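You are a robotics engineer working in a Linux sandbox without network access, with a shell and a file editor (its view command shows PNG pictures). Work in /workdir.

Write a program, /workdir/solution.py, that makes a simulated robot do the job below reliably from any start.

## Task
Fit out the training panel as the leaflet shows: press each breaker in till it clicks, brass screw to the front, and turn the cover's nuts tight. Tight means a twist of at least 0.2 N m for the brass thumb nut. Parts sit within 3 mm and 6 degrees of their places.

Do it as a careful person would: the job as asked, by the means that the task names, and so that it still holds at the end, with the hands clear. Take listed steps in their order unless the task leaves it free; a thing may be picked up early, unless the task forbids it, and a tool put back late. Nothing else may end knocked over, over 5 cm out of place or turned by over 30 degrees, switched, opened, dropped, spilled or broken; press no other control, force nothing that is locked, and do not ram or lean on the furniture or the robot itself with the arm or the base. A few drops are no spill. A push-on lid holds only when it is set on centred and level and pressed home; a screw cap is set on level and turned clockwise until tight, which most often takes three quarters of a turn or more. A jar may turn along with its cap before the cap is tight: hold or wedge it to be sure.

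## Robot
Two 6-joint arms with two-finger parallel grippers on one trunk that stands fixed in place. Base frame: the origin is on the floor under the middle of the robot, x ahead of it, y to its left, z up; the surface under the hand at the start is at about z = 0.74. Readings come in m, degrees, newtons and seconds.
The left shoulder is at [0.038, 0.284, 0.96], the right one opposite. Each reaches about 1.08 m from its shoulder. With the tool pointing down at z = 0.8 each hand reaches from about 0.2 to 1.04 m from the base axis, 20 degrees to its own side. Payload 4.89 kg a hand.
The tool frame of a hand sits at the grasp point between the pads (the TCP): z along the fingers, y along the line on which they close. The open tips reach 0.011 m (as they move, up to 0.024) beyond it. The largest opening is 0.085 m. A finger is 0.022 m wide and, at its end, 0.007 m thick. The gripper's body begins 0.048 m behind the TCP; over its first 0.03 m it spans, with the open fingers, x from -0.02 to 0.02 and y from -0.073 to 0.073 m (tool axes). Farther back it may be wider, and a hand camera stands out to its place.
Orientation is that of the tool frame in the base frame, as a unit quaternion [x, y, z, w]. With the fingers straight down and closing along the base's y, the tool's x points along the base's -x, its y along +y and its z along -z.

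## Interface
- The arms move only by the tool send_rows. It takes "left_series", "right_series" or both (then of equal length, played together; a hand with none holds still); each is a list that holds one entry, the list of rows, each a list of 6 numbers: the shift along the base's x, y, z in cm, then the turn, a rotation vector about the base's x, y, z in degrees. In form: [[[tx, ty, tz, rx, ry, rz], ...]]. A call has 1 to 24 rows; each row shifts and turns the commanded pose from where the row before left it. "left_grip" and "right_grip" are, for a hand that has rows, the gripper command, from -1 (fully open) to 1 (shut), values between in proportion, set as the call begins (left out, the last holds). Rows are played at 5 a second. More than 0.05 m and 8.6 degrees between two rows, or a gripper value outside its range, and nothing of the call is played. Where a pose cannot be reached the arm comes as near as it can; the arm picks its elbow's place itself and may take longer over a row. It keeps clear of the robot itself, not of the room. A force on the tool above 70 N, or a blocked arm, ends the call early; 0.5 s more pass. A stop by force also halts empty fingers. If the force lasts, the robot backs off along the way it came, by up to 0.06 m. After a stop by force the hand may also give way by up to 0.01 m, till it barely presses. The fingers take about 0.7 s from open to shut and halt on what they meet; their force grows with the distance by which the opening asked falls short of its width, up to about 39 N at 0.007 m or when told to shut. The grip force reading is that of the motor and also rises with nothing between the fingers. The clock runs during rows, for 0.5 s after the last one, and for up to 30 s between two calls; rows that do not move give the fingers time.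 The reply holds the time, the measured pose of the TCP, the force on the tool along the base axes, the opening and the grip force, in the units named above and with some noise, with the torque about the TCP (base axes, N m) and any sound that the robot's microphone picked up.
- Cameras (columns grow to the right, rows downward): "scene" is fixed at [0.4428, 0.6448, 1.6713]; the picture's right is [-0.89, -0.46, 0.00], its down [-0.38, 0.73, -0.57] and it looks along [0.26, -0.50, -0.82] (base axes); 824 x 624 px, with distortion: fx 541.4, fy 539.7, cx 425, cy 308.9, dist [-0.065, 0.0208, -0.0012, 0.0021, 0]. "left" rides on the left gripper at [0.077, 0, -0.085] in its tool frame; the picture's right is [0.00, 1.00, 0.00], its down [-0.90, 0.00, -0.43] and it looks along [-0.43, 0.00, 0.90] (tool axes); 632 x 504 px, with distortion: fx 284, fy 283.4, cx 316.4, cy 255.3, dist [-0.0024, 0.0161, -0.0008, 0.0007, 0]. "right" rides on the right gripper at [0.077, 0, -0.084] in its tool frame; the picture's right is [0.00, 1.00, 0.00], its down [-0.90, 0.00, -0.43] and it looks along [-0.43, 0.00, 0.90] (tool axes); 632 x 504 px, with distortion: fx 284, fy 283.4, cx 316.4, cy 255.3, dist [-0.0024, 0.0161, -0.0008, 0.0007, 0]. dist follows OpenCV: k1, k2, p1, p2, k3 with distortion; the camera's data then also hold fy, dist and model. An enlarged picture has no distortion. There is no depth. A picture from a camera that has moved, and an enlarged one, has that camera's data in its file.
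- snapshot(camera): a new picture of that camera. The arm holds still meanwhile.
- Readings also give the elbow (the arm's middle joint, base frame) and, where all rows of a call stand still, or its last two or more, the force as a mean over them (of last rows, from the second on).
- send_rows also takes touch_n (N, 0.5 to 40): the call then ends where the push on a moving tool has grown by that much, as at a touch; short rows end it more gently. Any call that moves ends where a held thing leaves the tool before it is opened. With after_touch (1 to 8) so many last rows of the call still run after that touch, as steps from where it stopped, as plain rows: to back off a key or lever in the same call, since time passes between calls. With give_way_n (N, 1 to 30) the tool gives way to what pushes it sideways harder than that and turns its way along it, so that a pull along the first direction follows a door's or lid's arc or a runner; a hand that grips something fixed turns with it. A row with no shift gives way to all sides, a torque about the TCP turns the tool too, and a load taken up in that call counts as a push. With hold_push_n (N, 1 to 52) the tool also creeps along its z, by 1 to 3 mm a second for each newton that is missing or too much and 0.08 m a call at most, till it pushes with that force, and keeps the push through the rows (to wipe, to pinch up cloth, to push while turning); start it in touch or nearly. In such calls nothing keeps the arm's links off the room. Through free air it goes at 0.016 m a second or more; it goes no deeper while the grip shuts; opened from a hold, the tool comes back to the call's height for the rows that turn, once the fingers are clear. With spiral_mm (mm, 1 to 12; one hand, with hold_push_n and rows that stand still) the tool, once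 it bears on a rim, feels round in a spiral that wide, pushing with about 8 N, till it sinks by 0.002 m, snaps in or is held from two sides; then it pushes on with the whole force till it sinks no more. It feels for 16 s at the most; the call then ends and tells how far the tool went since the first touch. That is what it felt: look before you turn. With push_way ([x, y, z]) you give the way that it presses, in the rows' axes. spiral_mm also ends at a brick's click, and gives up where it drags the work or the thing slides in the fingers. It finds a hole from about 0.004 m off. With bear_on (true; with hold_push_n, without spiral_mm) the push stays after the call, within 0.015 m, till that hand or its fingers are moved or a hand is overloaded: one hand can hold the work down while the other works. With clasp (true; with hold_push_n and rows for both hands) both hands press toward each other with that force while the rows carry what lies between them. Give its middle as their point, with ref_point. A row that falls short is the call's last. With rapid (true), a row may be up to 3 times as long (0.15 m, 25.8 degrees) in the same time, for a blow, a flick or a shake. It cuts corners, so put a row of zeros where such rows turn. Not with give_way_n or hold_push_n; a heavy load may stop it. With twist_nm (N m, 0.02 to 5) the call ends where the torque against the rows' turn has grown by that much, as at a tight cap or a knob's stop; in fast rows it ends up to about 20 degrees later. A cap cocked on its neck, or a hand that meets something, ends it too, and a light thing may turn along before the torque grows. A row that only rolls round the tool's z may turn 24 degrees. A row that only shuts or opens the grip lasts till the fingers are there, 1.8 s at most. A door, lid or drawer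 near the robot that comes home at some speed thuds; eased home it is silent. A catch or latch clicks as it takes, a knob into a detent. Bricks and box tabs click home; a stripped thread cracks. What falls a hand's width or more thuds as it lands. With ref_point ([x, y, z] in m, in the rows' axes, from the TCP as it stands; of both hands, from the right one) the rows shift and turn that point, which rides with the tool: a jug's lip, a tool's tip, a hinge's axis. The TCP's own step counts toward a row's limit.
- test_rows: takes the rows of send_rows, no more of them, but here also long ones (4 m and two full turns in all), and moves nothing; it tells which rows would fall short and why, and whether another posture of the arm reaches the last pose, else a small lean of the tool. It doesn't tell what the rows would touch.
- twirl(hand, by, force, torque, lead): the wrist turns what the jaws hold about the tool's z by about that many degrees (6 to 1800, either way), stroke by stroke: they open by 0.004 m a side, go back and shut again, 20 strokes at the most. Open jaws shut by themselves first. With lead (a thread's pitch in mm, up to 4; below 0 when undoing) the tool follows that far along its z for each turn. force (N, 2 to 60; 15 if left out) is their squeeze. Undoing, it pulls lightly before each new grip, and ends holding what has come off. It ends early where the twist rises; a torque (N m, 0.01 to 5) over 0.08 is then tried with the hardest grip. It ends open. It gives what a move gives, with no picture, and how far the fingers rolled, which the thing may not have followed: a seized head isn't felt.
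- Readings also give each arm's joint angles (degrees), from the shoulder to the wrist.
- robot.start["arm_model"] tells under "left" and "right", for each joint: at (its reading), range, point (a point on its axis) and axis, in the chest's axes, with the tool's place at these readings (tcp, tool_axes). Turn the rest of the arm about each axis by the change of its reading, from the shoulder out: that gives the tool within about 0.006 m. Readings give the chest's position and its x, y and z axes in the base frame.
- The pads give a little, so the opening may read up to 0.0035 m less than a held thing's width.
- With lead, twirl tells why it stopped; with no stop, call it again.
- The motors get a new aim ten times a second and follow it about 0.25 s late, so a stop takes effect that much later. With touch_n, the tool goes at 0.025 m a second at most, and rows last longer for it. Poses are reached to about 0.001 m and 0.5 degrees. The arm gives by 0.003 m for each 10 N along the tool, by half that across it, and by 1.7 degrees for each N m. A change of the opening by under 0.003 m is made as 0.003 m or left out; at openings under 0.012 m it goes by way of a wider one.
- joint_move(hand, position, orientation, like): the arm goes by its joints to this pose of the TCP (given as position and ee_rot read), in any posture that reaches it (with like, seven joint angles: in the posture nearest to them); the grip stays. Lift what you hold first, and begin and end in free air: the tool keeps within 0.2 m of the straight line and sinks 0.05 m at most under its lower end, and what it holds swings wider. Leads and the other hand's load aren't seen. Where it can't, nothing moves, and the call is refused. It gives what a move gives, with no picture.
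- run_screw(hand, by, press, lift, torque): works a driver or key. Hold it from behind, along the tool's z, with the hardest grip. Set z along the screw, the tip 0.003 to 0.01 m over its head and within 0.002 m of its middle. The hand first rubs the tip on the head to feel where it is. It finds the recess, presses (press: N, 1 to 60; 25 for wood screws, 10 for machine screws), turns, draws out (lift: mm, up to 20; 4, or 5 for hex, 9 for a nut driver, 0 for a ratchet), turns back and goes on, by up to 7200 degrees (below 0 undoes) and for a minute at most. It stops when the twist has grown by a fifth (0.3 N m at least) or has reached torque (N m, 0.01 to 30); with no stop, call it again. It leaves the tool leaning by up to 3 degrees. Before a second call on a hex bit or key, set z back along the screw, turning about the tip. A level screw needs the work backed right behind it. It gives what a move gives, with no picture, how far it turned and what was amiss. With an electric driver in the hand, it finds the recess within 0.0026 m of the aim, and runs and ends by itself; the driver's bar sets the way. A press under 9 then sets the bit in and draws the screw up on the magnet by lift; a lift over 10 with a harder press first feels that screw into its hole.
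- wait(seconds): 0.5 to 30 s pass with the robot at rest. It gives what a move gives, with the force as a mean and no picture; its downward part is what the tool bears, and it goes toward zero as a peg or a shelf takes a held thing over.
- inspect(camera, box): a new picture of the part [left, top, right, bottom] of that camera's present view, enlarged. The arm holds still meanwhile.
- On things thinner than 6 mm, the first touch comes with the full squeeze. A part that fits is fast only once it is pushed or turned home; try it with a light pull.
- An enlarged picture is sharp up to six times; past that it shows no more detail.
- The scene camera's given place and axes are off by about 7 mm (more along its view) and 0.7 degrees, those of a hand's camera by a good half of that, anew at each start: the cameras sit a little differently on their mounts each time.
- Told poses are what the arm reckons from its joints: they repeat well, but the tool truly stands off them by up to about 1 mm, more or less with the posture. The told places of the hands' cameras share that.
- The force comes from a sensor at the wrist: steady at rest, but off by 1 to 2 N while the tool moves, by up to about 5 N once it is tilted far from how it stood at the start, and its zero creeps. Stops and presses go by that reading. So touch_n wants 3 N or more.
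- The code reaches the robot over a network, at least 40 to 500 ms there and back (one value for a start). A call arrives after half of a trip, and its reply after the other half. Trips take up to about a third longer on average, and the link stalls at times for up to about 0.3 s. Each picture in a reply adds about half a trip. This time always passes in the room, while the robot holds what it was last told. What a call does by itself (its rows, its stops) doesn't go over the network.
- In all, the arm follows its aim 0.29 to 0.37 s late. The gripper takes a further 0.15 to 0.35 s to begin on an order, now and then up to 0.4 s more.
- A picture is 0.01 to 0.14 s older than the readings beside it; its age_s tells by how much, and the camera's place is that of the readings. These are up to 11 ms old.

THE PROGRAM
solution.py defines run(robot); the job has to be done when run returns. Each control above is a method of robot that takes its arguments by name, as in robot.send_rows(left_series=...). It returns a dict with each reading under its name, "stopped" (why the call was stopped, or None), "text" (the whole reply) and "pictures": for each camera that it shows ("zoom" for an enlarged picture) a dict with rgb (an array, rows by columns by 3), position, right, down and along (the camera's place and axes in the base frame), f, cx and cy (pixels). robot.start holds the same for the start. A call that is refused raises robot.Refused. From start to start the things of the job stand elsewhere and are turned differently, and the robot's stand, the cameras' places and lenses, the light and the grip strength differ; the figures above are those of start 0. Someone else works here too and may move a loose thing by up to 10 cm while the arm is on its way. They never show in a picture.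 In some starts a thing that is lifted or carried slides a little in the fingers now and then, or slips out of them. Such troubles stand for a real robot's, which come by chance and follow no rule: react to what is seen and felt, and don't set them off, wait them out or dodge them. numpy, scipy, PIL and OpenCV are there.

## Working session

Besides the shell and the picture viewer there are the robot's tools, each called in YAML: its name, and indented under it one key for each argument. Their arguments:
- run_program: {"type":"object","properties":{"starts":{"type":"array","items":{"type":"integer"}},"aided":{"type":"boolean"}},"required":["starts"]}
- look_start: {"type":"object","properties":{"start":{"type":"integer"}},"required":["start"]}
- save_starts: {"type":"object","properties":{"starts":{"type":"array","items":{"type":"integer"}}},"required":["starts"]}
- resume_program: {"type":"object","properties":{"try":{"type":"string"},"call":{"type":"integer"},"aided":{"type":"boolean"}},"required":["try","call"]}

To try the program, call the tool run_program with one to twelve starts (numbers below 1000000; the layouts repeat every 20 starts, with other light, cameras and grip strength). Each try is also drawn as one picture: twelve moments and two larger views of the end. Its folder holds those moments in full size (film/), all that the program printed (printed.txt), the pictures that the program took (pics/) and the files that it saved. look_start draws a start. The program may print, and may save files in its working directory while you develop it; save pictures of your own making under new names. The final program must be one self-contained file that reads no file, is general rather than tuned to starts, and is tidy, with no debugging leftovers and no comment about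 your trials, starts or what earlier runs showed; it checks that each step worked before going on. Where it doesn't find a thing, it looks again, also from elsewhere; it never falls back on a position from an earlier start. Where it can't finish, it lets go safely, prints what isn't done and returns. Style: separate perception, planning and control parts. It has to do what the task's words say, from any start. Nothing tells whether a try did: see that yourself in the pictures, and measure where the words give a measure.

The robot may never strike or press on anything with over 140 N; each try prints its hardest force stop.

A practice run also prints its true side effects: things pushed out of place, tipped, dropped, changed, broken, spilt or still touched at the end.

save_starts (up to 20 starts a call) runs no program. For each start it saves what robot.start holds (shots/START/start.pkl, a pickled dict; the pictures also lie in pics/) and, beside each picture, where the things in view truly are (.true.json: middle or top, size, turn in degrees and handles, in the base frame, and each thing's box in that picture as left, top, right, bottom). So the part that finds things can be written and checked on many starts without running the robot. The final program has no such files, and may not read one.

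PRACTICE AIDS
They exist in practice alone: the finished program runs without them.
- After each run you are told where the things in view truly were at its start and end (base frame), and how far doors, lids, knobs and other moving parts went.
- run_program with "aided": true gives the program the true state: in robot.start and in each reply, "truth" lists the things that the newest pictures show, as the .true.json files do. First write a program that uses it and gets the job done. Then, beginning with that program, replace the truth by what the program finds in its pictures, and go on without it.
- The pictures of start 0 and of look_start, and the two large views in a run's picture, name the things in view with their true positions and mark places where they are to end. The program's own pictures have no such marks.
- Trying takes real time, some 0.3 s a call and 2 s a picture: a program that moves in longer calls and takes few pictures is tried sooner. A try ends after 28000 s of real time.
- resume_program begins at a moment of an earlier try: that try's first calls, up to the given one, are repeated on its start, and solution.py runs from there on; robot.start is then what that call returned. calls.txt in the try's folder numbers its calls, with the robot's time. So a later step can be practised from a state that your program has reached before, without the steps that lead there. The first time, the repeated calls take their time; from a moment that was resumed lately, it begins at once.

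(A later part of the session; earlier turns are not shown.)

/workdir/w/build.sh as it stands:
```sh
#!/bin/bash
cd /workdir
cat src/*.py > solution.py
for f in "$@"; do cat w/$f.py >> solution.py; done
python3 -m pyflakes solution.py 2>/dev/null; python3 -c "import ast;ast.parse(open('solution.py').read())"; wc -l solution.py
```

```bash
cd /workdir && cat src/f_control.py
```

```text
# =============================================================================
# Control
# =============================================================================

OPEN = 85                       # mm
WIDE_BOX = (316, 150, 188)      # column, row and half width of the part of a picture that is enlarged
PICK_BOX = (316, 200, 170)
WORK_BOX = (316, 255, 215)
LOW_HOVER = 0.023               # m over its seat, where a part is lined up
TIGHT = 0.3                     # N m
SEEN = 0.35                     # least merit of a sighting that is believed from afar or half hidden
CLEARLY_SEEN = 0.5              # and from nearby


class Mishap(Exception):
    """A step did not go as planned; looking again and trying again may help."""


class Arm:
    """One arm with its gripper and camera."""

    def __init__(self, robot, readings, side):
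        self.robot, self.readings, self.side = robot, readings, side
        self.camera = Camera()
        self.load = None
        self.width = None
        self.let_go = None
        self.sounds = []

    def read(self, name):
        return np.array(self.readings[f"{self.side}_{name}"])

    @property
    def pose(self):
        return frame(Rotation.from_quat(self.read("ee_rot")).as_matrix(), self.read("position"))

    @property
    def opening(self):
        return float(self.read("opening")) / MM

    def call(self, control, **arguments):
        """Calls one of the robot's moving controls and gives its reply."""
        try:
            reply = getattr(self.robot, control)(**arguments)
        except self.robot.Refused as refusal:
            raise Mishap(f"the robot refused a move: {refusal}") from refusal
        self.readings.update(reply)
        self.sounds.append(str(reply.get("heard", "")))
        if self.load and self.opening < self.width - 5:
            self.unload()
            raise Mishap(f"the {self.let_go.part.name} left the fingers")
        return reply

    def unload(self):
        """Notes where the load is as it leaves the fingers."""
        if self.load:
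            self.load, self.let_go = None, Thing(self.load.part, self.pose @ self.load.pose)

    def send(self, rows, opening=None, **options):
        options[f"{self.side}_series"] = [np.array(rows, float).tolist()]
        if opening is not None:
            options[f"{self.side}_grip"] = float(1 - 2 * opening / OPEN)
        return self.call("send_rows", **options)["stopped"]

    def follow(self, poses, opening=None, **options):
        """Moves through tool poses; gives the reason if it was stopped on the way."""
        poses = [self.pose, *poses]
        rows = [np.r_[(b - a)[:3, 3] * 100, np.degrees(turn_vector(b[:3, :3] @ a[:3, :3].T))]
                for a, b in zip(poses, poses[1:])]
        for first in range(0, len(rows), 24):
            stopped = self.send(rows[first:first + 24], opening, **options)
            if stopped:
                return stopped
        return None

    def glide(self, goal, step, **options):
        """Moves on a straight line in steps of this length."""
        start = self.pose
        distance, angle = gap(start, goal)
        change = np.r_[(goal - start)[:3, 3], turn_vector(goal[:3, :3] @ start[:3, :3].T)]
        count = int(max(distance / step, angle / 4)) + 1
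        shares = np.r_[np.arange(1, count + 1) / count, 1]
        return self.follow(nudge(np.outer(shares, change), start[:3, 3]) @ start, **options)

    def reach(self, goal, step=5 * MM, touch=7):
        """Moves through a gap where nothing should be met, stopping at a touch."""
        for _ in range(2):
            if not self.glide(goal, step, touch_n=touch):
                return
        if gap(self.pose, goal)[0] > 2.5 * MM:
            raise Mishap(f"the {self.side} hand met something on its way")

    def settle(self, goal):
        """Takes up what a move has left over, unless it is within the joints' play."""
        distance, angle = gap(self.pose, goal)
        if distance > 0.7 * MM or angle > 0.4:
            self.glide(goal, 5 * MM)

    def set_opening(self, opening):
        self.send([np.zeros(6)], opening)

    def release(self, opening):
        self.unload()
        self.set_opening(opening)

    def look(self, part=WIDE_BOX):
        column, row, half = part
        corners = [column - half, row - 0.797 * half, column + half, row + 0.797 * half]
        picture = self.robot.inspect(camera=self.side, box=[max(0, round(c)) for c in corners])["pictures"]["zoom"]
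        return View(picture, self.camera, hand_things(self.pose, self.opening))


class Worker:
    """The steps of the job, each checked by sight, touch or sound."""

    def __init__(self, robot):
        readings = dict(robot.start)
        chest = frame_from_axes(readings["chest axes"], readings["chest position"])
        self.arms = {side: Arm(robot, readings, side) for side in ("left", "right")}
        self.scene = Scene()
        self.planner = Planner(self.scene, {side: Kinematics(readings["arm_model"][side], chest)
                                            for side in self.arms})

    # ---- getting about ----

    def travel(self, arm, goal, opening=None):
        """Moves through free air, the other arm out of the way."""
        for other in self.arms.values():
            if other is not arm:
                self.park(other)
        self._drive(arm, goal, opening)

    def _drive(self, arm, goal, opening):
        for _ in range(3):
            route = self.planner.route(arm.side, arm.pose, goal, max(arm.opening, opening or 0), arm.load)
            if route is None:
                raise Mishap(f"the {arm.side} arm has no clear way")
            stopped = arm.follow(route or [goal], opening)
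            if stopped:
                arm.send([np.zeros(6)] * 3)
            elif gap(arm.pose, goal)[0] < 3 * MM and gap(arm.pose, goal)[1] < 1.5:
                return
        raise Mishap(f"the {arm.side} arm did not get where it should")

    def park(self, arm):
        place = (0.42, 0.52 if arm.side == "left" else -0.52, self.scene.height + 0.32)
        if np.linalg.norm(arm.pose[:3, 3] - place) > 0.02:
            self._drive(arm, frame(pointing_down(0), place), None)

    def look_from(self, arm, tool):
        """A picture from this pose, or None if the arm cannot stand there."""
        if not self.planner.is_free(arm.side, tool, OPEN):
            return None
        self.travel(arm, tool, OPEN)
        return arm.look()

    # ---- getting to know the scene ----

    def survey(self, shift=np.zeros(3)):
        """Pictures of the whole table from above."""
        views = []
        for side, (outer, inner) in (("right", (-0.36, -0.09)), ("left", (0.38, 0.11))):
            arm = self.arms[side]
            places = [(0.53, outer), (0.78, outer), (0.78, inner), (0.53, inner)]
            tools = [frame(pointing_down(0), np.r_[place, self.scene.height + 0.35] + shift) for place in places]
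            taken = list(filter(None, (self.look_from(arm, tool) for tool in tools)))
            if arm.camera.table_colour is None:
                arm.camera.balance(taken)
            views += taken
        return views

    def look_closely(self, point, count):
        """So many pictures of a place from nearby."""
        arm = self.arms["left" if point[1] > 0 else "right"]
        stands = ((0, 8), (80, 15), (-80, 15), (0, 35), (40, 35), (-40, 35))
        views = (self.look_from(arm, aimed_at(point, 0.28, yaw, lean)) for yaw, lean in stands)
        return list(itertools.islice(filter(None, views), count))

    def find_fixtures(self, views):
        """Finds the table, the panel and the leaflet."""
        scene = self.scene
        scene.table = scene.table or Table(views, scene.height)
        panel = scene.panel
        if panel:
            found = locate(panel.shape, panel.pose, best_views(views, panel.middle), spread([2, 2, 0.5], [0.03, 0.03, 0.5]))
        if not panel or found.merit < SEEN:
            found = detect(fitted_panel(scene.filled), 1, views, [Region(scene.height, scene.table.carries)], [])
            if found and found[0][1] > SEEN:
                scene.panel = found[0][0]
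            elif not panel:
                raise Mishap("the panel is not to be seen")
        if scene.leaflet is None:
            ahead = aimed_at(np.array([0.95, scene.panel.middle[1], scene.height + 0.13]), 0.56, 0, 48)
            views = list(filter(None, [self.look_from(self.arms["left"], ahead)])) + views
            beside = Region(scene.height + 4 * MM, lambda points: ~scene.panel.encloses(points, 5 * MM))
            found = detect(LEAFLET, 1, views, [beside], [scene.panel])
            if not found or found[0][1] < SEEN:
                raise Mishap("the leaflet is not to be seen")
            scene.leaflet = found[0][0]

    def calibrate_cameras(self):
        """Looks at the panel from several sides with each hand."""
        panel, views = self.scene.panel, []
        stands = ((0.32, 0, 30), (0.3, 70, 25), (0.24, 120, 0), (0.33, 0, 0), (0.24, -120, 0), (0.3, -70, 25))
        for side in ("left", "right"):
            arm, base = self.arms[side], self.planner.kinematics[side].points[0]
            toward = unit((panel.middle - base) * (1, 1, 0))
            heading = np.degrees(np.arctan2(toward[1], toward[0]))
            for distance, yaw, lean in stands:
                tools = (aimed_at(panel.pose[:3, 3] + 0.015 * EZ - short * toward, distance, heading + yaw, lean)
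                         for short in (0, 0.05, 0.1, 0.15))
                views += itertools.islice(filter(None, (self.look_from(arm, tool) for tool in tools)), 1)
        panel.pose, misfit, used = calibrate(panel, views)
        if misfit > 2.5 or used < 0.7 * len(views):
            raise Mishap("the pictures of the panel do not agree")

    def read_leaflet(self):
        leaflet = self.scene.leaflet
        for side, distance, lean in (("left", 0.4, 35), ("right", 0.4, 35), ("left", 0.46, 50), ("right", 0.36, 45)):
            view = self.look_from(self.arms[side], aimed_at(leaflet.middle, distance, yaw_of(leaflet.pose) + 90, lean))
            found = view and locate(leaflet.shape, leaflet.pose, [view], spread(10, 2))
            if found and found.merit > SEEN:
                leaflet.pose = found.pose
                order = read_order(view, leaflet)
                if order:
                    return order
        self.scene.leaflet = None
        raise Mishap("the leaflet cannot be read")

    def find_loose(self, views):
        """Finds all the parts that are not yet on the panel, with special care for any that were let go."""
        scene = self.scene
        strays = [arm.let_go for arm in self.arms.values() if arm.let_go]
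        for stray in strays:
            views = views + self.look_closely(np.r_[stray.middle[:2], scene.height + 0.02], 2)
        scene.loose = []
        for part, count in sorted(STOCK, key=lambda stock: any(stray.part is stock[0] for stray in strays)):
            count -= sum(seat.part is part for seat in scene.filled)
            regions = [scene.open_table(0.015 if part is COVER else 0.006)]
            regions += [region for stray in strays if stray.part is part for region in scene.around(stray, 0.1)]
            found = detect(part, count, views, regions, scene.things(), scene.doubted) if count else []
            scene.loose += [thing for thing, worth in found if worth > SEEN]

    def measure(self, thing, view):
        """Measures a loose thing and its neighbours in a picture from nearby."""
        scene, others = self.scene, self.scene.things(thing)
        found = measure_loose(thing, [view], spread(4, 3), others)
        options = [(Thing(thing.part, found.pose), found.merit * min(1, found.share / 0.3))]
        if options[0][1] < CLEARLY_SEEN + 0.15:
            options += detect(thing.part, 1, [view], scene.around(thing, 0.11), others)
        best, worth = max(options, key=lambda option: option[1])
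        if worth < CLEARLY_SEEN:
            scene.doubted.append(thing)
            raise Mishap(f"the {thing.part.name} is not where it was")
        thing.pose = best.pose
        for other in scene.loose:
            if other is not thing and np.linalg.norm(other.middle - thing.middle) < 0.11:
                found = measure_loose(other, [view], spread(3, 2), scene.things(other))
                if found.merit > CLEARLY_SEEN + 0.1 and found.share > 0.5:
                    other.pose = found.pose

    # ---- handling ----

    def take(self, arm, move):
        """Closes the fingers on the thing; gives False if a close look calls for another plan."""
        thing, grasp = move.thing, move.grasp
        hover = backed_off(thing.pose @ grasp.hold, HOVER)
        self.travel(arm, hover, grasp.opening)
        self.measure(thing, arm.look(PICK_BOX))
        tool = thing.pose @ grasp.hold
        distance, angle = gap(backed_off(tool, HOVER), hover)
        if distance > 0.025 or angle > 15 or not self.planner.rate_pick(arm.side, thing, grasp):
            return False
        arm.glide(backed_off(tool, HOVER - 0.015), 0.01)
        try:
            arm.reach(backed_off(tool, 0.02))
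            arm.settle(backed_off(tool, 0.02))
            arm.reach(tool)
            arm.set_opening(0)
            if abs(arm.opening - grasp.grip.width + 0.5) > 3:
                raise Mishap(f"the fingers did not close on the {thing.part.name}")
        except Mishap:
            arm.release(grasp.opening)
            arm.glide(backed_off(tool, HOVER), 0.01)
            raise
        arm.load, arm.width, arm.let_go = Thing(thing.part, inverse(arm.pose) @ thing.pose), arm.opening, None
        self.scene.loose.remove(thing)
        return True

    def check_load(self, arm, view):
        """Measures how the part sits in the fingers."""
        tool, load, others = arm.pose, arm.load, self.scene.things()
        doubt = spread([2.5, 0.7, 2.5], [0.7, 3, 0.7])
        found = locate(load.shape, tool @ load.pose, [view], doubt, others, tool[:3, :3], 0.07)
        if found.merit < CLEARLY_SEEN + 0.15:
            wider = locate(load.shape, tool @ load.pose, [view], doubt * (3, 1, 3, 1, 4, 1), others, tool[:3, :3])
            found = wider if wider.merit > found.merit + 0.07 else found
        if found.merit < SEEN:
            raise Mishap(f"the {load.part.name} is not seen in the fingers")
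        load.pose = inverse(tool) @ found.pose

    def check_panel(self, view, doubt, others=()):
        """Measures the panel afresh, if the picture shows enough of it."""
        panel = self.scene.panel
        found = locate(panel.shape, panel.pose, [view], spread([doubt, doubt, 0.7], [0.03, 0.03, doubt / 4]), others)
        if found.merit > SEEN:
            panel.pose = found.pose
        elif found.share > 0.25:
            raise Mishap("the panel is not where it was")

    def set_down(self, arm, target, opening):
        """Stands the load on the table and lets go."""
        self.travel(arm, raised(target @ inverse(arm.load.pose), 0.06))
        self.check_load(arm, arm.look(WORK_BOX))
        tool = target @ inverse(arm.load.pose)
        arm.glide(raised(tool, 0.04), 0.01)
        arm.reach(raised(tool, 0.012))
        arm.glide(raised(tool, -0.012), 2 * MM, touch_n=5)
        arm.release(opening)
        self.scene.loose.append(arm.let_go)
        arm.glide(backed_off(arm.pose, HOVER), 0.01)

    def seated_tool(self, arm, move):
        """The tool's pose when the load sits in its seat."""
        return self.scene.pose_of(move.seat) @ move.target @ inverse(arm.load.pose)

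    def line_up(self, arm, move, doubt):
        """Measures part and panel in one picture, and gives the tool's pose at the seat."""
        view = arm.look(WORK_BOX)
        self.check_load(arm, view)
        self.check_panel(view, doubt, hand_things(arm.pose, arm.opening, arm.load)[1:])
        return self.seated_tool(arm, move)

    def lower_into_seat(self, arm, move):
        """Brings the load down into its seat, or for a nut onto the thread."""
        high, engaged = CRUISE - move.seat.place[2], (9.5 if move.seat.part is NUT else 3) * MM
        self.travel(arm, raised(self.seated_tool(arm, move), high))
        tool = self.line_up(arm, move, 2)
        arm.settle(raised(tool, high))
        arm.reach(raised(tool, LOW_HOVER))
        for attempt in range(4):
            tool = self.line_up(arm, move, 0.7)
            arm.settle(raised(tool, LOW_HOVER))
            for touch in (6, 10):
                arm.glide(raised(tool, -6 * MM), 2 * MM, touch_n=touch)
                if (arm.pose - tool)[2, 3] < engaged:
                    return
            if attempt:
                arm.send([np.zeros(6)] * 3, hold_push_n=8, spiral_mm=3)
                if (arm.pose - tool)[2, 3] < engaged:
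                    return
            arm.glide(raised(tool, LOW_HOVER), 5 * MM)
        raise Mishap(f"the {move.seat.part.name} does not go into its place")

    def press_home(self, arm, move):
        """Presses a breaker till it clicks. One that is home already stays silent, and yields no further."""
        for force in (26, 40):
            arm.glide(raised(arm.pose, -(0.7 * force + 6) * MM), 1.6 * MM, touch_n=force)
            if any("snap" in sound or "click" in sound for sound in arm.sounds):
                return
        if (arm.pose - self.seated_tool(arm, move))[2, 3] > 1.5 * MM:
            raise Mishap("the breaker does not click")

    @staticmethod
    def screw_home(arm):
        arm.unload()
        for _ in range(7):
            stopped = arm.call("twirl", hand=arm.side, by=1800, lead=1.0, torque=TIGHT)["stopped"]
            if stopped and "torque asked" in stopped:
                return
        raise Mishap("the nut does not come tight")

    def check_seated(self, arm, move):
        """Looks at the part in its seat, and counts the seat as filled."""
        part, view = move.seat.part, arm.look(WIDE_BOX if move.seat.part is COVER else PICK_BOX)
        wanted = Thing(part, self.scene.pose_of(move.seat) @ move.target)
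        self.check_panel(view, 1, [wanted])
        wanted.pose = self.scene.pose_of(move.seat) @ move.target
        found = locate(part.shape, wanted.pose, [view], spread(1.5, 1), [self.scene.panel], margin=0.07)
        distance = np.linalg.norm(carry(found.pose, part.shape.middle) - wanted.middle)
        if found.merit < SEEN or distance > 2.8 * MM or tilt_of(found.pose) > 5:
            raise Mishap(f"the {part.name} does not sit in its place")
        self.scene.fill(move.seat)
        arm.let_go = None

    def fit_in(self, arm, move, at_seat):
        """Puts the load home on the panel, lets go and checks it."""
        arm.sounds.clear()
        try:
            if not at_seat:
                self.lower_into_seat(arm, move)
            if move.seat.part.how == "press":
                self.press_home(arm, move)
            elif move.seat.part.how == "screw":
                self.screw_home(arm)
            else:
                arm.glide(raised(arm.pose, -0.012), 1.6 * MM, touch_n=10)
            arm.release(move.grasp.opening - 3)
        finally:
            arm.glide(raised(arm.pose, HOVER), 0.01)
        self.check_seated(arm, move)

    def carry_out(self, move):
        arm, origin = self.arms[move.side], move.thing
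        if not self.take(arm, move):
            return
        at_seat = move.seat and self.scene.is_at_seat(origin, move.seat)
        try:
            if not at_seat:
                arm.glide(raised(arm.pose, max(self.scene.height + CRUISE - origin.bottom, 0.03)), 0.015)
            if move.seat:
                self.fit_in(arm, move, at_seat)
            else:
                self.set_down(arm, move.target, move.grasp.opening)
        except Mishap:
            if arm.load:
                self.set_down(arm, origin.pose, move.grasp.opening)
            raise


class Job:
    """Works through the leaflet, looking again whenever a step goes wrong."""

    MOST_MISHAPS = 14
    SURVEY_SHIFTS = MM * np.array([(0, 0, 0), (-40, 50, 0), (40, -50, 20), (0, 0, 70)])

    def __init__(self, robot):
        self.worker = Worker(robot)
        self.scene = self.worker.scene
        self.steps = None

    def open_seats(self):
        """The empty seats of each step that is not finished."""
        steps = ([seat for seat in step if all(seat is not done for done in self.scene.filled)] for step in self.steps)
        return [step for step in steps if step]

    def look_around(self, shift):
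        worker = self.worker
        views = worker.survey(shift)
        worker.find_fixtures(views)
        if self.steps is None:
            worker.calibrate_cameras()
            self.scene.table = Table(views, self.scene.panel.pose[2, 3])
            self.steps = job_steps(worker.read_leaflet())
        worker.find_loose(views)

    def next_move(self, seats):
        """Plans a move; where none is found, measures the parts from nearby and plans once more."""
        worker = self.worker
        move = worker.planner.next_move(seats)
        if move is None:
            for thing in self.scene.loose:
                if any(thing.part is seat.part for seat in seats):
                    for view in worker.look_closely(thing.middle, 1):
                        worker.measure(thing, view)
            move = worker.planner.next_move(seats)
        return move

    def work(self):
        idle = 0
        while self.open_seats():
            seats, filled = self.open_seats()[0], len(self.scene.filled)
            move = self.next_move(seats)
            if move is None or idle > 8:
                raise Mishap(f"no way is seen to bring the {seats[0].part.name}")
            self.worker.carry_out(move)
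            idle = 0 if len(self.scene.filled) > filled else idle + 1

    def run(self):
        for attempt in range(self.MOST_MISHAPS):
            try:
                self.look_around(self.SURVEY_SHIFTS[attempt % len(self.SURVEY_SHIFTS)])
                self.work()
                break
            except Mishap as mishap:
                print(f"Looking again: {mishap}.")
        for arm in self.worker.arms.values():
            self.worker.park(arm)
        missing = [seat.part.name for step in self.open_seats() for seat in step] if self.steps else ["everything"]
        print("Not done: " + ", ".join(missing) if missing else "The panel is fitted out.")


def run(robot):
    Job(robot).run()
```

```bash
cd /workdir && w/build.sh debug && cat src/e_planning.py
```

```text
1699 solution.py
# =============================================================================
# Planning
# =============================================================================

CRUISE = 0.10           # m over the table for the lowest point of a travelling hand and its load
HOVER = 0.085           # m that the hand stands back from a grasp to look at it
STEEPEST_LEAN = 63      # degrees from straight down


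class Kinematics:
    """One arm's joints, from the model that the robot gives."""

    JOINTS = [0, 1, 3, 4, 5, 6]
    COMFORT = np.array([[-150, -85, 14, -55, 30, -168], [150, 100, 155, 260, 150, 168]])

    def __init__(self, model, chest):
        self.home = np.array(model["at"])[self.JOINTS]
        self.points = carry(chest, np.array(model["point"])[self.JOINTS])
        self.axes = unit(np.array(model["axis"])[self.JOINTS] @ chest[:3, :3].T)
        self.tool = chest @ frame_from_axes(model["tool_axes"], model["tcp"])

    def forward(self, joints):
        """The tool's pose, and a point and the direction of each joint's axis."""
        rotation, shift, points, axes = np.eye(3), np.zeros(3), [], []
        for point, axis, change in zip(self.points, self.axes, joints - self.home):
            points.append(rotation @ point + shift)
            axes.append(rotation @ axis)
            rotation = rotation @ turn(axis, change)
            shift = points[-1] - rotation @ point
        return frame(rotation, shift) @ self.tool, np.array(points), np.array(axes)

    def solve(self, goal, seed=None, slack=0):
        """Joint angles for a tool pose, or None if it is not within comfortable reach."""
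        joints = np.array(self.home if seed is None else seed)
        for _ in range(25):
            tool, points, axes = self.forward(joints)
            error = np.r_[goal[:3, 3] - tool[:3, 3], np.cross(tool[:3, 2], goal[:3, 2])]
            if np.abs(error).max() < 1e-4:
                roll = np.degrees(turn_vector(goal[:3, :3] @ tool[:3, :3].T) @ axes[5])
                joints[5] = (joints[5] + roll + 180) % 360 - 180
                inside = (joints > self.COMFORT[0] - slack) & (joints < self.COMFORT[1] + slack)
                return joints if inside.all() else None
            swing = axes - np.outer(axes @ tool[:3, 2], tool[:3, 2])
            jacobian = np.c_[np.cross(axes, tool[:3, 3] - points), swing][:5]
            change = np.degrees(np.linalg.solve(jacobian @ jacobian.T + 1e-5 * np.eye(5), jacobian @ error))
            joints[:5] += change * min(1, 20 / np.abs(change).max())
        return None

    def link_points(self, joints):
        """Points along the forearm and wrist."""
        tool, points, _ = self.forward(joints)
        chain = np.r_[points[2:5], [carry(tool, (0, 0, -0.242)), carry(tool, (0, 0, -0.18))]]
        return np.linspace(chain[:-1], chain[1:], 6).reshape(-1, 3)

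    def path(self, start, goal):
        """Poses and joints along a straight line, turning as the joints do; None if out of reach."""
        first, last = self.solve(start, slack=10), self.solve(goal, slack=5)
        if first is None or last is None:
            return None
        turns = [self.forward(joints)[0] for joints in np.linspace(first, last, 9)]
        swing = 8 * max(gap(a, b)[1] for a, b in zip(turns, turns[1:]))
        count = int(max(gap(start, goal)[0] / 0.04, swing / 7.5)) + 1
        path, joints = [], first
        for share in np.arange(1, count + 1) / count:
            pose = self.forward(first + share * (last - first))[0]
            pose[:3, 3] = start[:3, 3] + share * (goal[:3, 3] - start[:3, 3])
            joints = self.solve(pose, joints, slack=12)
            if joints is None:
                return None
            path.append((pose, joints))
        return path


def hand_things(tool, opening, load=None):
    """The hand at a tool pose, and the load (a Thing placed in the tool frame) that it holds."""
    carried = [] if load is None else [Thing(load.part, tool @ load.pose)]
    return [Thing(hand(round(opening)), tool)] + carried


def backed_off(tool, distance):
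    return shifted(tool, -distance * tool[:3, 2])


def raised(pose, height):
    return shifted(pose, height * EZ)


def aimed_at(point, distance, yaw, lean=0.0):
    """The tool pose that puts a point into the middle of the camera's view past the fingers."""
    rotation = pointing_down(yaw, lean)
    return frame(rotation, point - rotation @ (np.array([0.077, 0, -0.085]) + distance * unit(EZ - 0.1 * EX)))


class Grasp(namedtuple("Grasp", "grip hold fitting")):
    """`hold` is the tool's pose in the part's frame; a `fitting` grasp can put the part home."""

    @property
    def opening(self):
        return min(self.grip.width + 15, 85)


def symmetries(part):
    return [frame(turn(EZ, yaw)) for yaw in range(0, 360, max(part.yaws[1], 30))]


def grasps(part):
    """The ways to hold a part in which the pads overlap it by 4 mm at least."""
    for grip, angle, side in itertools.product(part.grips, range(-150, 151, 15), SIDES):
        approach = turn(grip.axis, angle) @ -EZ
        tips = EZ * (grip.height + 11 * abs(np.sin(np.radians(angle)))) + grip.sink * approach * (1, 1, 0)
        across = np.cross(side * grip.axis, approach)
        pad = tips - 4 * approach + (grip.width / 2 - 1.5) * grip.axis + np.outer(np.arange(-10, 11), across)
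        if part.shape.distances(MM * pad).min() < 0:
            hold = frame(np.c_[across, side * grip.axis, approach], MM * (tips - fingertip(grip.width) * approach))
            for symmetry in symmetries(part)[:max(1, len(symmetries(part)) // 2)]:
                yield Grasp(grip, symmetry @ hold, grip is part.grips[0] and angle == 0)


def lean_of(tool):
    return 180 - tilt_of(tool)


# Carry `thing` with this arm and grasp to `target`: its `seat` on the panel, or else a place on the table.
Move = namedtuple("Move", "side thing grasp target seat")


class Scene:
    """What is known to be where."""

    def __init__(self):
        self.table = self.panel = self.leaflet = None
        self.loose, self.filled = [], []
        self.doubted = []       # sightings that a close look did not bear out

    @property
    def height(self):
        return self.table.height if self.table else TABLE_HEIGHT

    def things(self, without=None):
        return [thing for thing in (self.panel, self.leaflet, *self.loose) if thing and thing is not without]

    def fill(self, seat):
        self.filled.append(seat)
        self.panel = Thing(fitted_panel(self.filled), self.panel.pose)

    def pose_of(self, seat):
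        return self.panel.pose @ frame(place=seat.place)

    def is_at_seat(self, thing, seat):
        """Whether a thing stands in or just on its seat, the right way round."""
        local = inverse(self.pose_of(seat)) @ thing.pose
        aligned = min(gap(local, symmetry)[1] for symmetry in symmetries(thing.part)) < (20 if seat.part is NUT else 5)
        return aligned and np.linalg.norm(local[:2, 3]) < 3 * MM and local[2, 3] < (10 if seat.part is NUT else 4) * MM

    def open_table(self, lift):
        """The table beside the known things, as a region to search."""
        def allows(points):
            taken = np.any([thing.encloses(points, 5 * MM) for thing in self.things()], axis=0)
            return self.table.carries(points) & ~taken

        return Region(self.height + lift, allows)

    def around(self, thing, radius):
        """The places near a thing, on the table or on other things, as regions to search."""
        def allows(points):
            near = np.linalg.norm((points - thing.middle)[:, :2], axis=1) < radius
            for other in self.things(thing):
                near[near] = other.shape.distances(carry(inverse(other.pose), points[near])).min(1) > 3 * MM
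            return near

        tops = [carry(other.pose, other.shape.corners)[:, 2].max() for other in self.things(thing)
                if other is not self.leaflet and other.encloses(np.r_[thing.middle[:2], other.middle[2]], 0.04)]
        return [Region(level, allows) for level in np.arange(self.height + 5 * MM, max(tops, default=0), 0.014)
                ] or [Region(self.height + 5 * MM, allows)]


class Planner:
    """Chooses routes and moves that keep clear of everything in the scene."""

    def __init__(self, scene, kinematics):
        self.scene, self.kinematics = scene, kinematics

    def room(self, side, tool, joints, opening, load=None, enough=0.02, without=None):
        """Least distance between the scene and the arm, hand, camera and load."""
        others = self.scene.things(without)
        links = self.kinematics[side].link_points(joints)
        housing = Thing(CAMERA_HOUSING, tool)
        enough = min(enough, links[:, 2].min() - 0.08 - self.scene.height, housing.bottom - 0.02 - self.scene.height,
                     *(other.distance_to(links, 0.07 + enough) - 0.07 for other in others))
        for thing in hand_things(tool, opening, load) + [housing]:
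            enough = thing.clearance(others, enough)
        return enough

    def is_free(self, side, tool, opening, load=None):
        joints = self.kinematics[side].solve(tool)
        return joints is not None and self.room(side, tool, joints, opening, load) >= 0.02

    def route(self, side, start, goal, opening, load):
        """Tool poses that lead up from the start, across, and down to the goal; None if there is no way."""
        kinematics = self.kinematics[side]
        ends = [(pose, kinematics.solve(pose, slack=10)) for pose in (start, goal)]
        if any(joints is None for _, joints in ends):
            return None
        needed = min(0.015, *(self.room(side, pose, joints, opening, load) - 2 * MM for pose, joints in ends))
        lows = [min(thing.bottom for thing in hand_things(pose, opening, load)) for pose in (start, goal)]
        close = gap(start, goal)[0] < 0.03 and gap(start, goal)[1] < 15
        for extra, detour in itertools.product((0, 0.04, 0.09, 0.15), (0, 0.12, 0.24)):
            rises = [extra + (0 if close else max(0, self.scene.height + CRUISE - low)) for low in lows]
            corners = [start, raised(start, rises[0]), raised(goal, rises[1]), goal]
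            if detour:
                corners[2:2] = [shifted(pose, -detour * EX) for pose in corners[1:3]]
            legs = [kinematics.path(a, b) for a, b in zip(corners, corners[1:]) if not np.allclose(a, b)]
            if all(legs) and all(self.room(side, *step, opening, load) >= needed for leg in legs for step in leg):
                return [pose for leg in legs for pose, _ in leg + leg[-1:]]
        return None

    def _rate(self, side, tools, opening, without=None):
        """How good a row of poses is for an arm: 0 if any is out of reach or too tight."""
        least, strain, joints = 8 * MM, 0, None
        for tool in tools:
            joints = self.kinematics[side].solve(tool, joints)
            if joints is None:
                return 0
            least = self.room(side, tool, joints, opening, enough=least, without=without)
            strain = max(strain, abs(joints[5]) / 120 + 3 * ramp(joints[2], 45, 10) + abs(joints[4] - 90) / 40)
            if least < 1.5 * MM:
                return 0
        return 10 + least / MM - strain

    def rate_pick(self, side, thing, grasp):
        tool = thing.pose @ grasp.hold
        if lean_of(tool) > STEEPEST_LEAN or Thing(hand(grasp.grip.width), tool).bottom < thing.bottom + MM:
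            return 0
        tools = [backed_off(tool, d) for d in (0, 0.015, 0.035, 0.06, HOVER)]
        tools += [raised(tool, d) for d in (0.02, 0.05, CRUISE)]
        return self._rate(side, tools, grasp.opening, thing)

    def rate_place(self, side, thing, grasp, target):
        tool = target @ grasp.hold
        if lean_of(tool) > STEEPEST_LEAN:
            return 0
        tools = [raised(tool, d) for d in (0, 0.04, CRUISE)] + [backed_off(tool, HOVER)]
        return self._rate(side, tools, grasp.opening, thing)

    def direct_moves(self, thing, seat):
        """Rated moves that take a thing straight to its seat."""
        for side, grasp in itertools.product(self.kinematics, grasps(thing.part)):
            picking = grasp.fitting and self.rate_pick(side, thing, grasp)
            for symmetry in symmetries(thing.part)[::1 + 2 * (thing.part is NUT)] if picking else ():
                target = self.scene.pose_of(seat) @ symmetry
                placing = self.rate_place(side, thing, grasp, target)
                if placing:
                    yield picking + placing, Move(side, thing, grasp, symmetry, seat)

    def free_spots(self, thing, near):
        """A few bare places on the table, the nearest to a point first."""
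        table = self.scene.table
        spots = np.array(list(itertools.product(np.arange(0.34, 0.9, 0.02), np.arange(-0.54, 0.55, 0.02),
                                                [table.height])))
        radius = thing.shape.radius + 0.01
        spots = spots[table.room_at(spots) > radius]
        for other in self.scene.things(thing):
            spots = spots[~other.encloses(spots + 0.01 * EZ, radius + 0.01)]
        for _ in range(8):
            if len(spots):
                spot = spots[np.argmin(np.linalg.norm(spots - near, axis=1) - np.minimum(table.room_at(spots), 0.1))]
                spots = spots[np.linalg.norm(spots - spot, axis=1) > 0.09]
                yield spot

    def picks(self, thing, rest):
        """The arms and grasps that can take a thing and set it down resting like this, the best first."""
        rated = []
        for side, grasp in itertools.product(self.kinematics, grasps(thing.part)):
            lean = max(lean_of(thing.pose @ grasp.hold), lean_of(frame(rest) @ grasp.hold))
            rating = lean <= STEEPEST_LEAN and self.rate_pick(side, thing, grasp)
            if rating:
                rated.append((rating - grasp.grip.width / 20 - lean / 10, side, grasp))
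        return [pick[1:] for pick in sorted(rated, key=lambda pick: -pick[0])]

    def relay(self, thing, seat, rest):
        """A move to a bare place on the table, from where the thing can go to its seat or at least be stood up."""
        spots = list(self.free_spots(thing, (thing.middle + self.scene.pose_of(seat)[:3, 3]) / 2))
        lift = np.ptp(thing.shape.corners @ rest[2]) / 2
        for (side, grasp), spot in itertools.product(self.picks(thing, rest)[:8], spots):
            rotations = [turn(EZ, yaw) @ rest for yaw in range(0, 360, 30)]
            targets = [frame(rotation, spot + lift * EZ - rotation @ thing.shape.middle) for rotation in rotations]
            rated = [(self.rate_place(side, thing, grasp, target), target) for target in targets]
            for placing, target in sorted(rated, key=lambda pair: -pair[0])[:3]:
                moved = Thing(thing.part, target)
                if placing and any(self.direct_moves(moved, seat) if rest is UPRIGHT else self.picks(moved, UPRIGHT)):
                    return Move(side, thing, grasp, target, None)
        return None

    def next_move(self, seats):
        """The best move toward filling one of these seats, or None."""
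        pairs = [(thing, seat) for seat in seats for thing in self.scene.loose if thing.part is seat.part]
        pairs = [pair for pair in pairs if self.scene.is_at_seat(*pair)] or pairs
        for seat in seats:
            rated = [move for thing, goal in pairs if goal is seat for move in self.direct_moves(thing, seat)]
            if rated:
                return max(rated, key=lambda move: move[0])[1]
        relays = (self.relay(thing, seat, rest) for rest in (UPRIGHT, *ON_SIDE, *ON_END) for thing, seat in pairs
                  if any(np.allclose(rest, possible) for possible in thing.part.rests))
        return next(filter(None, relays), None)
```

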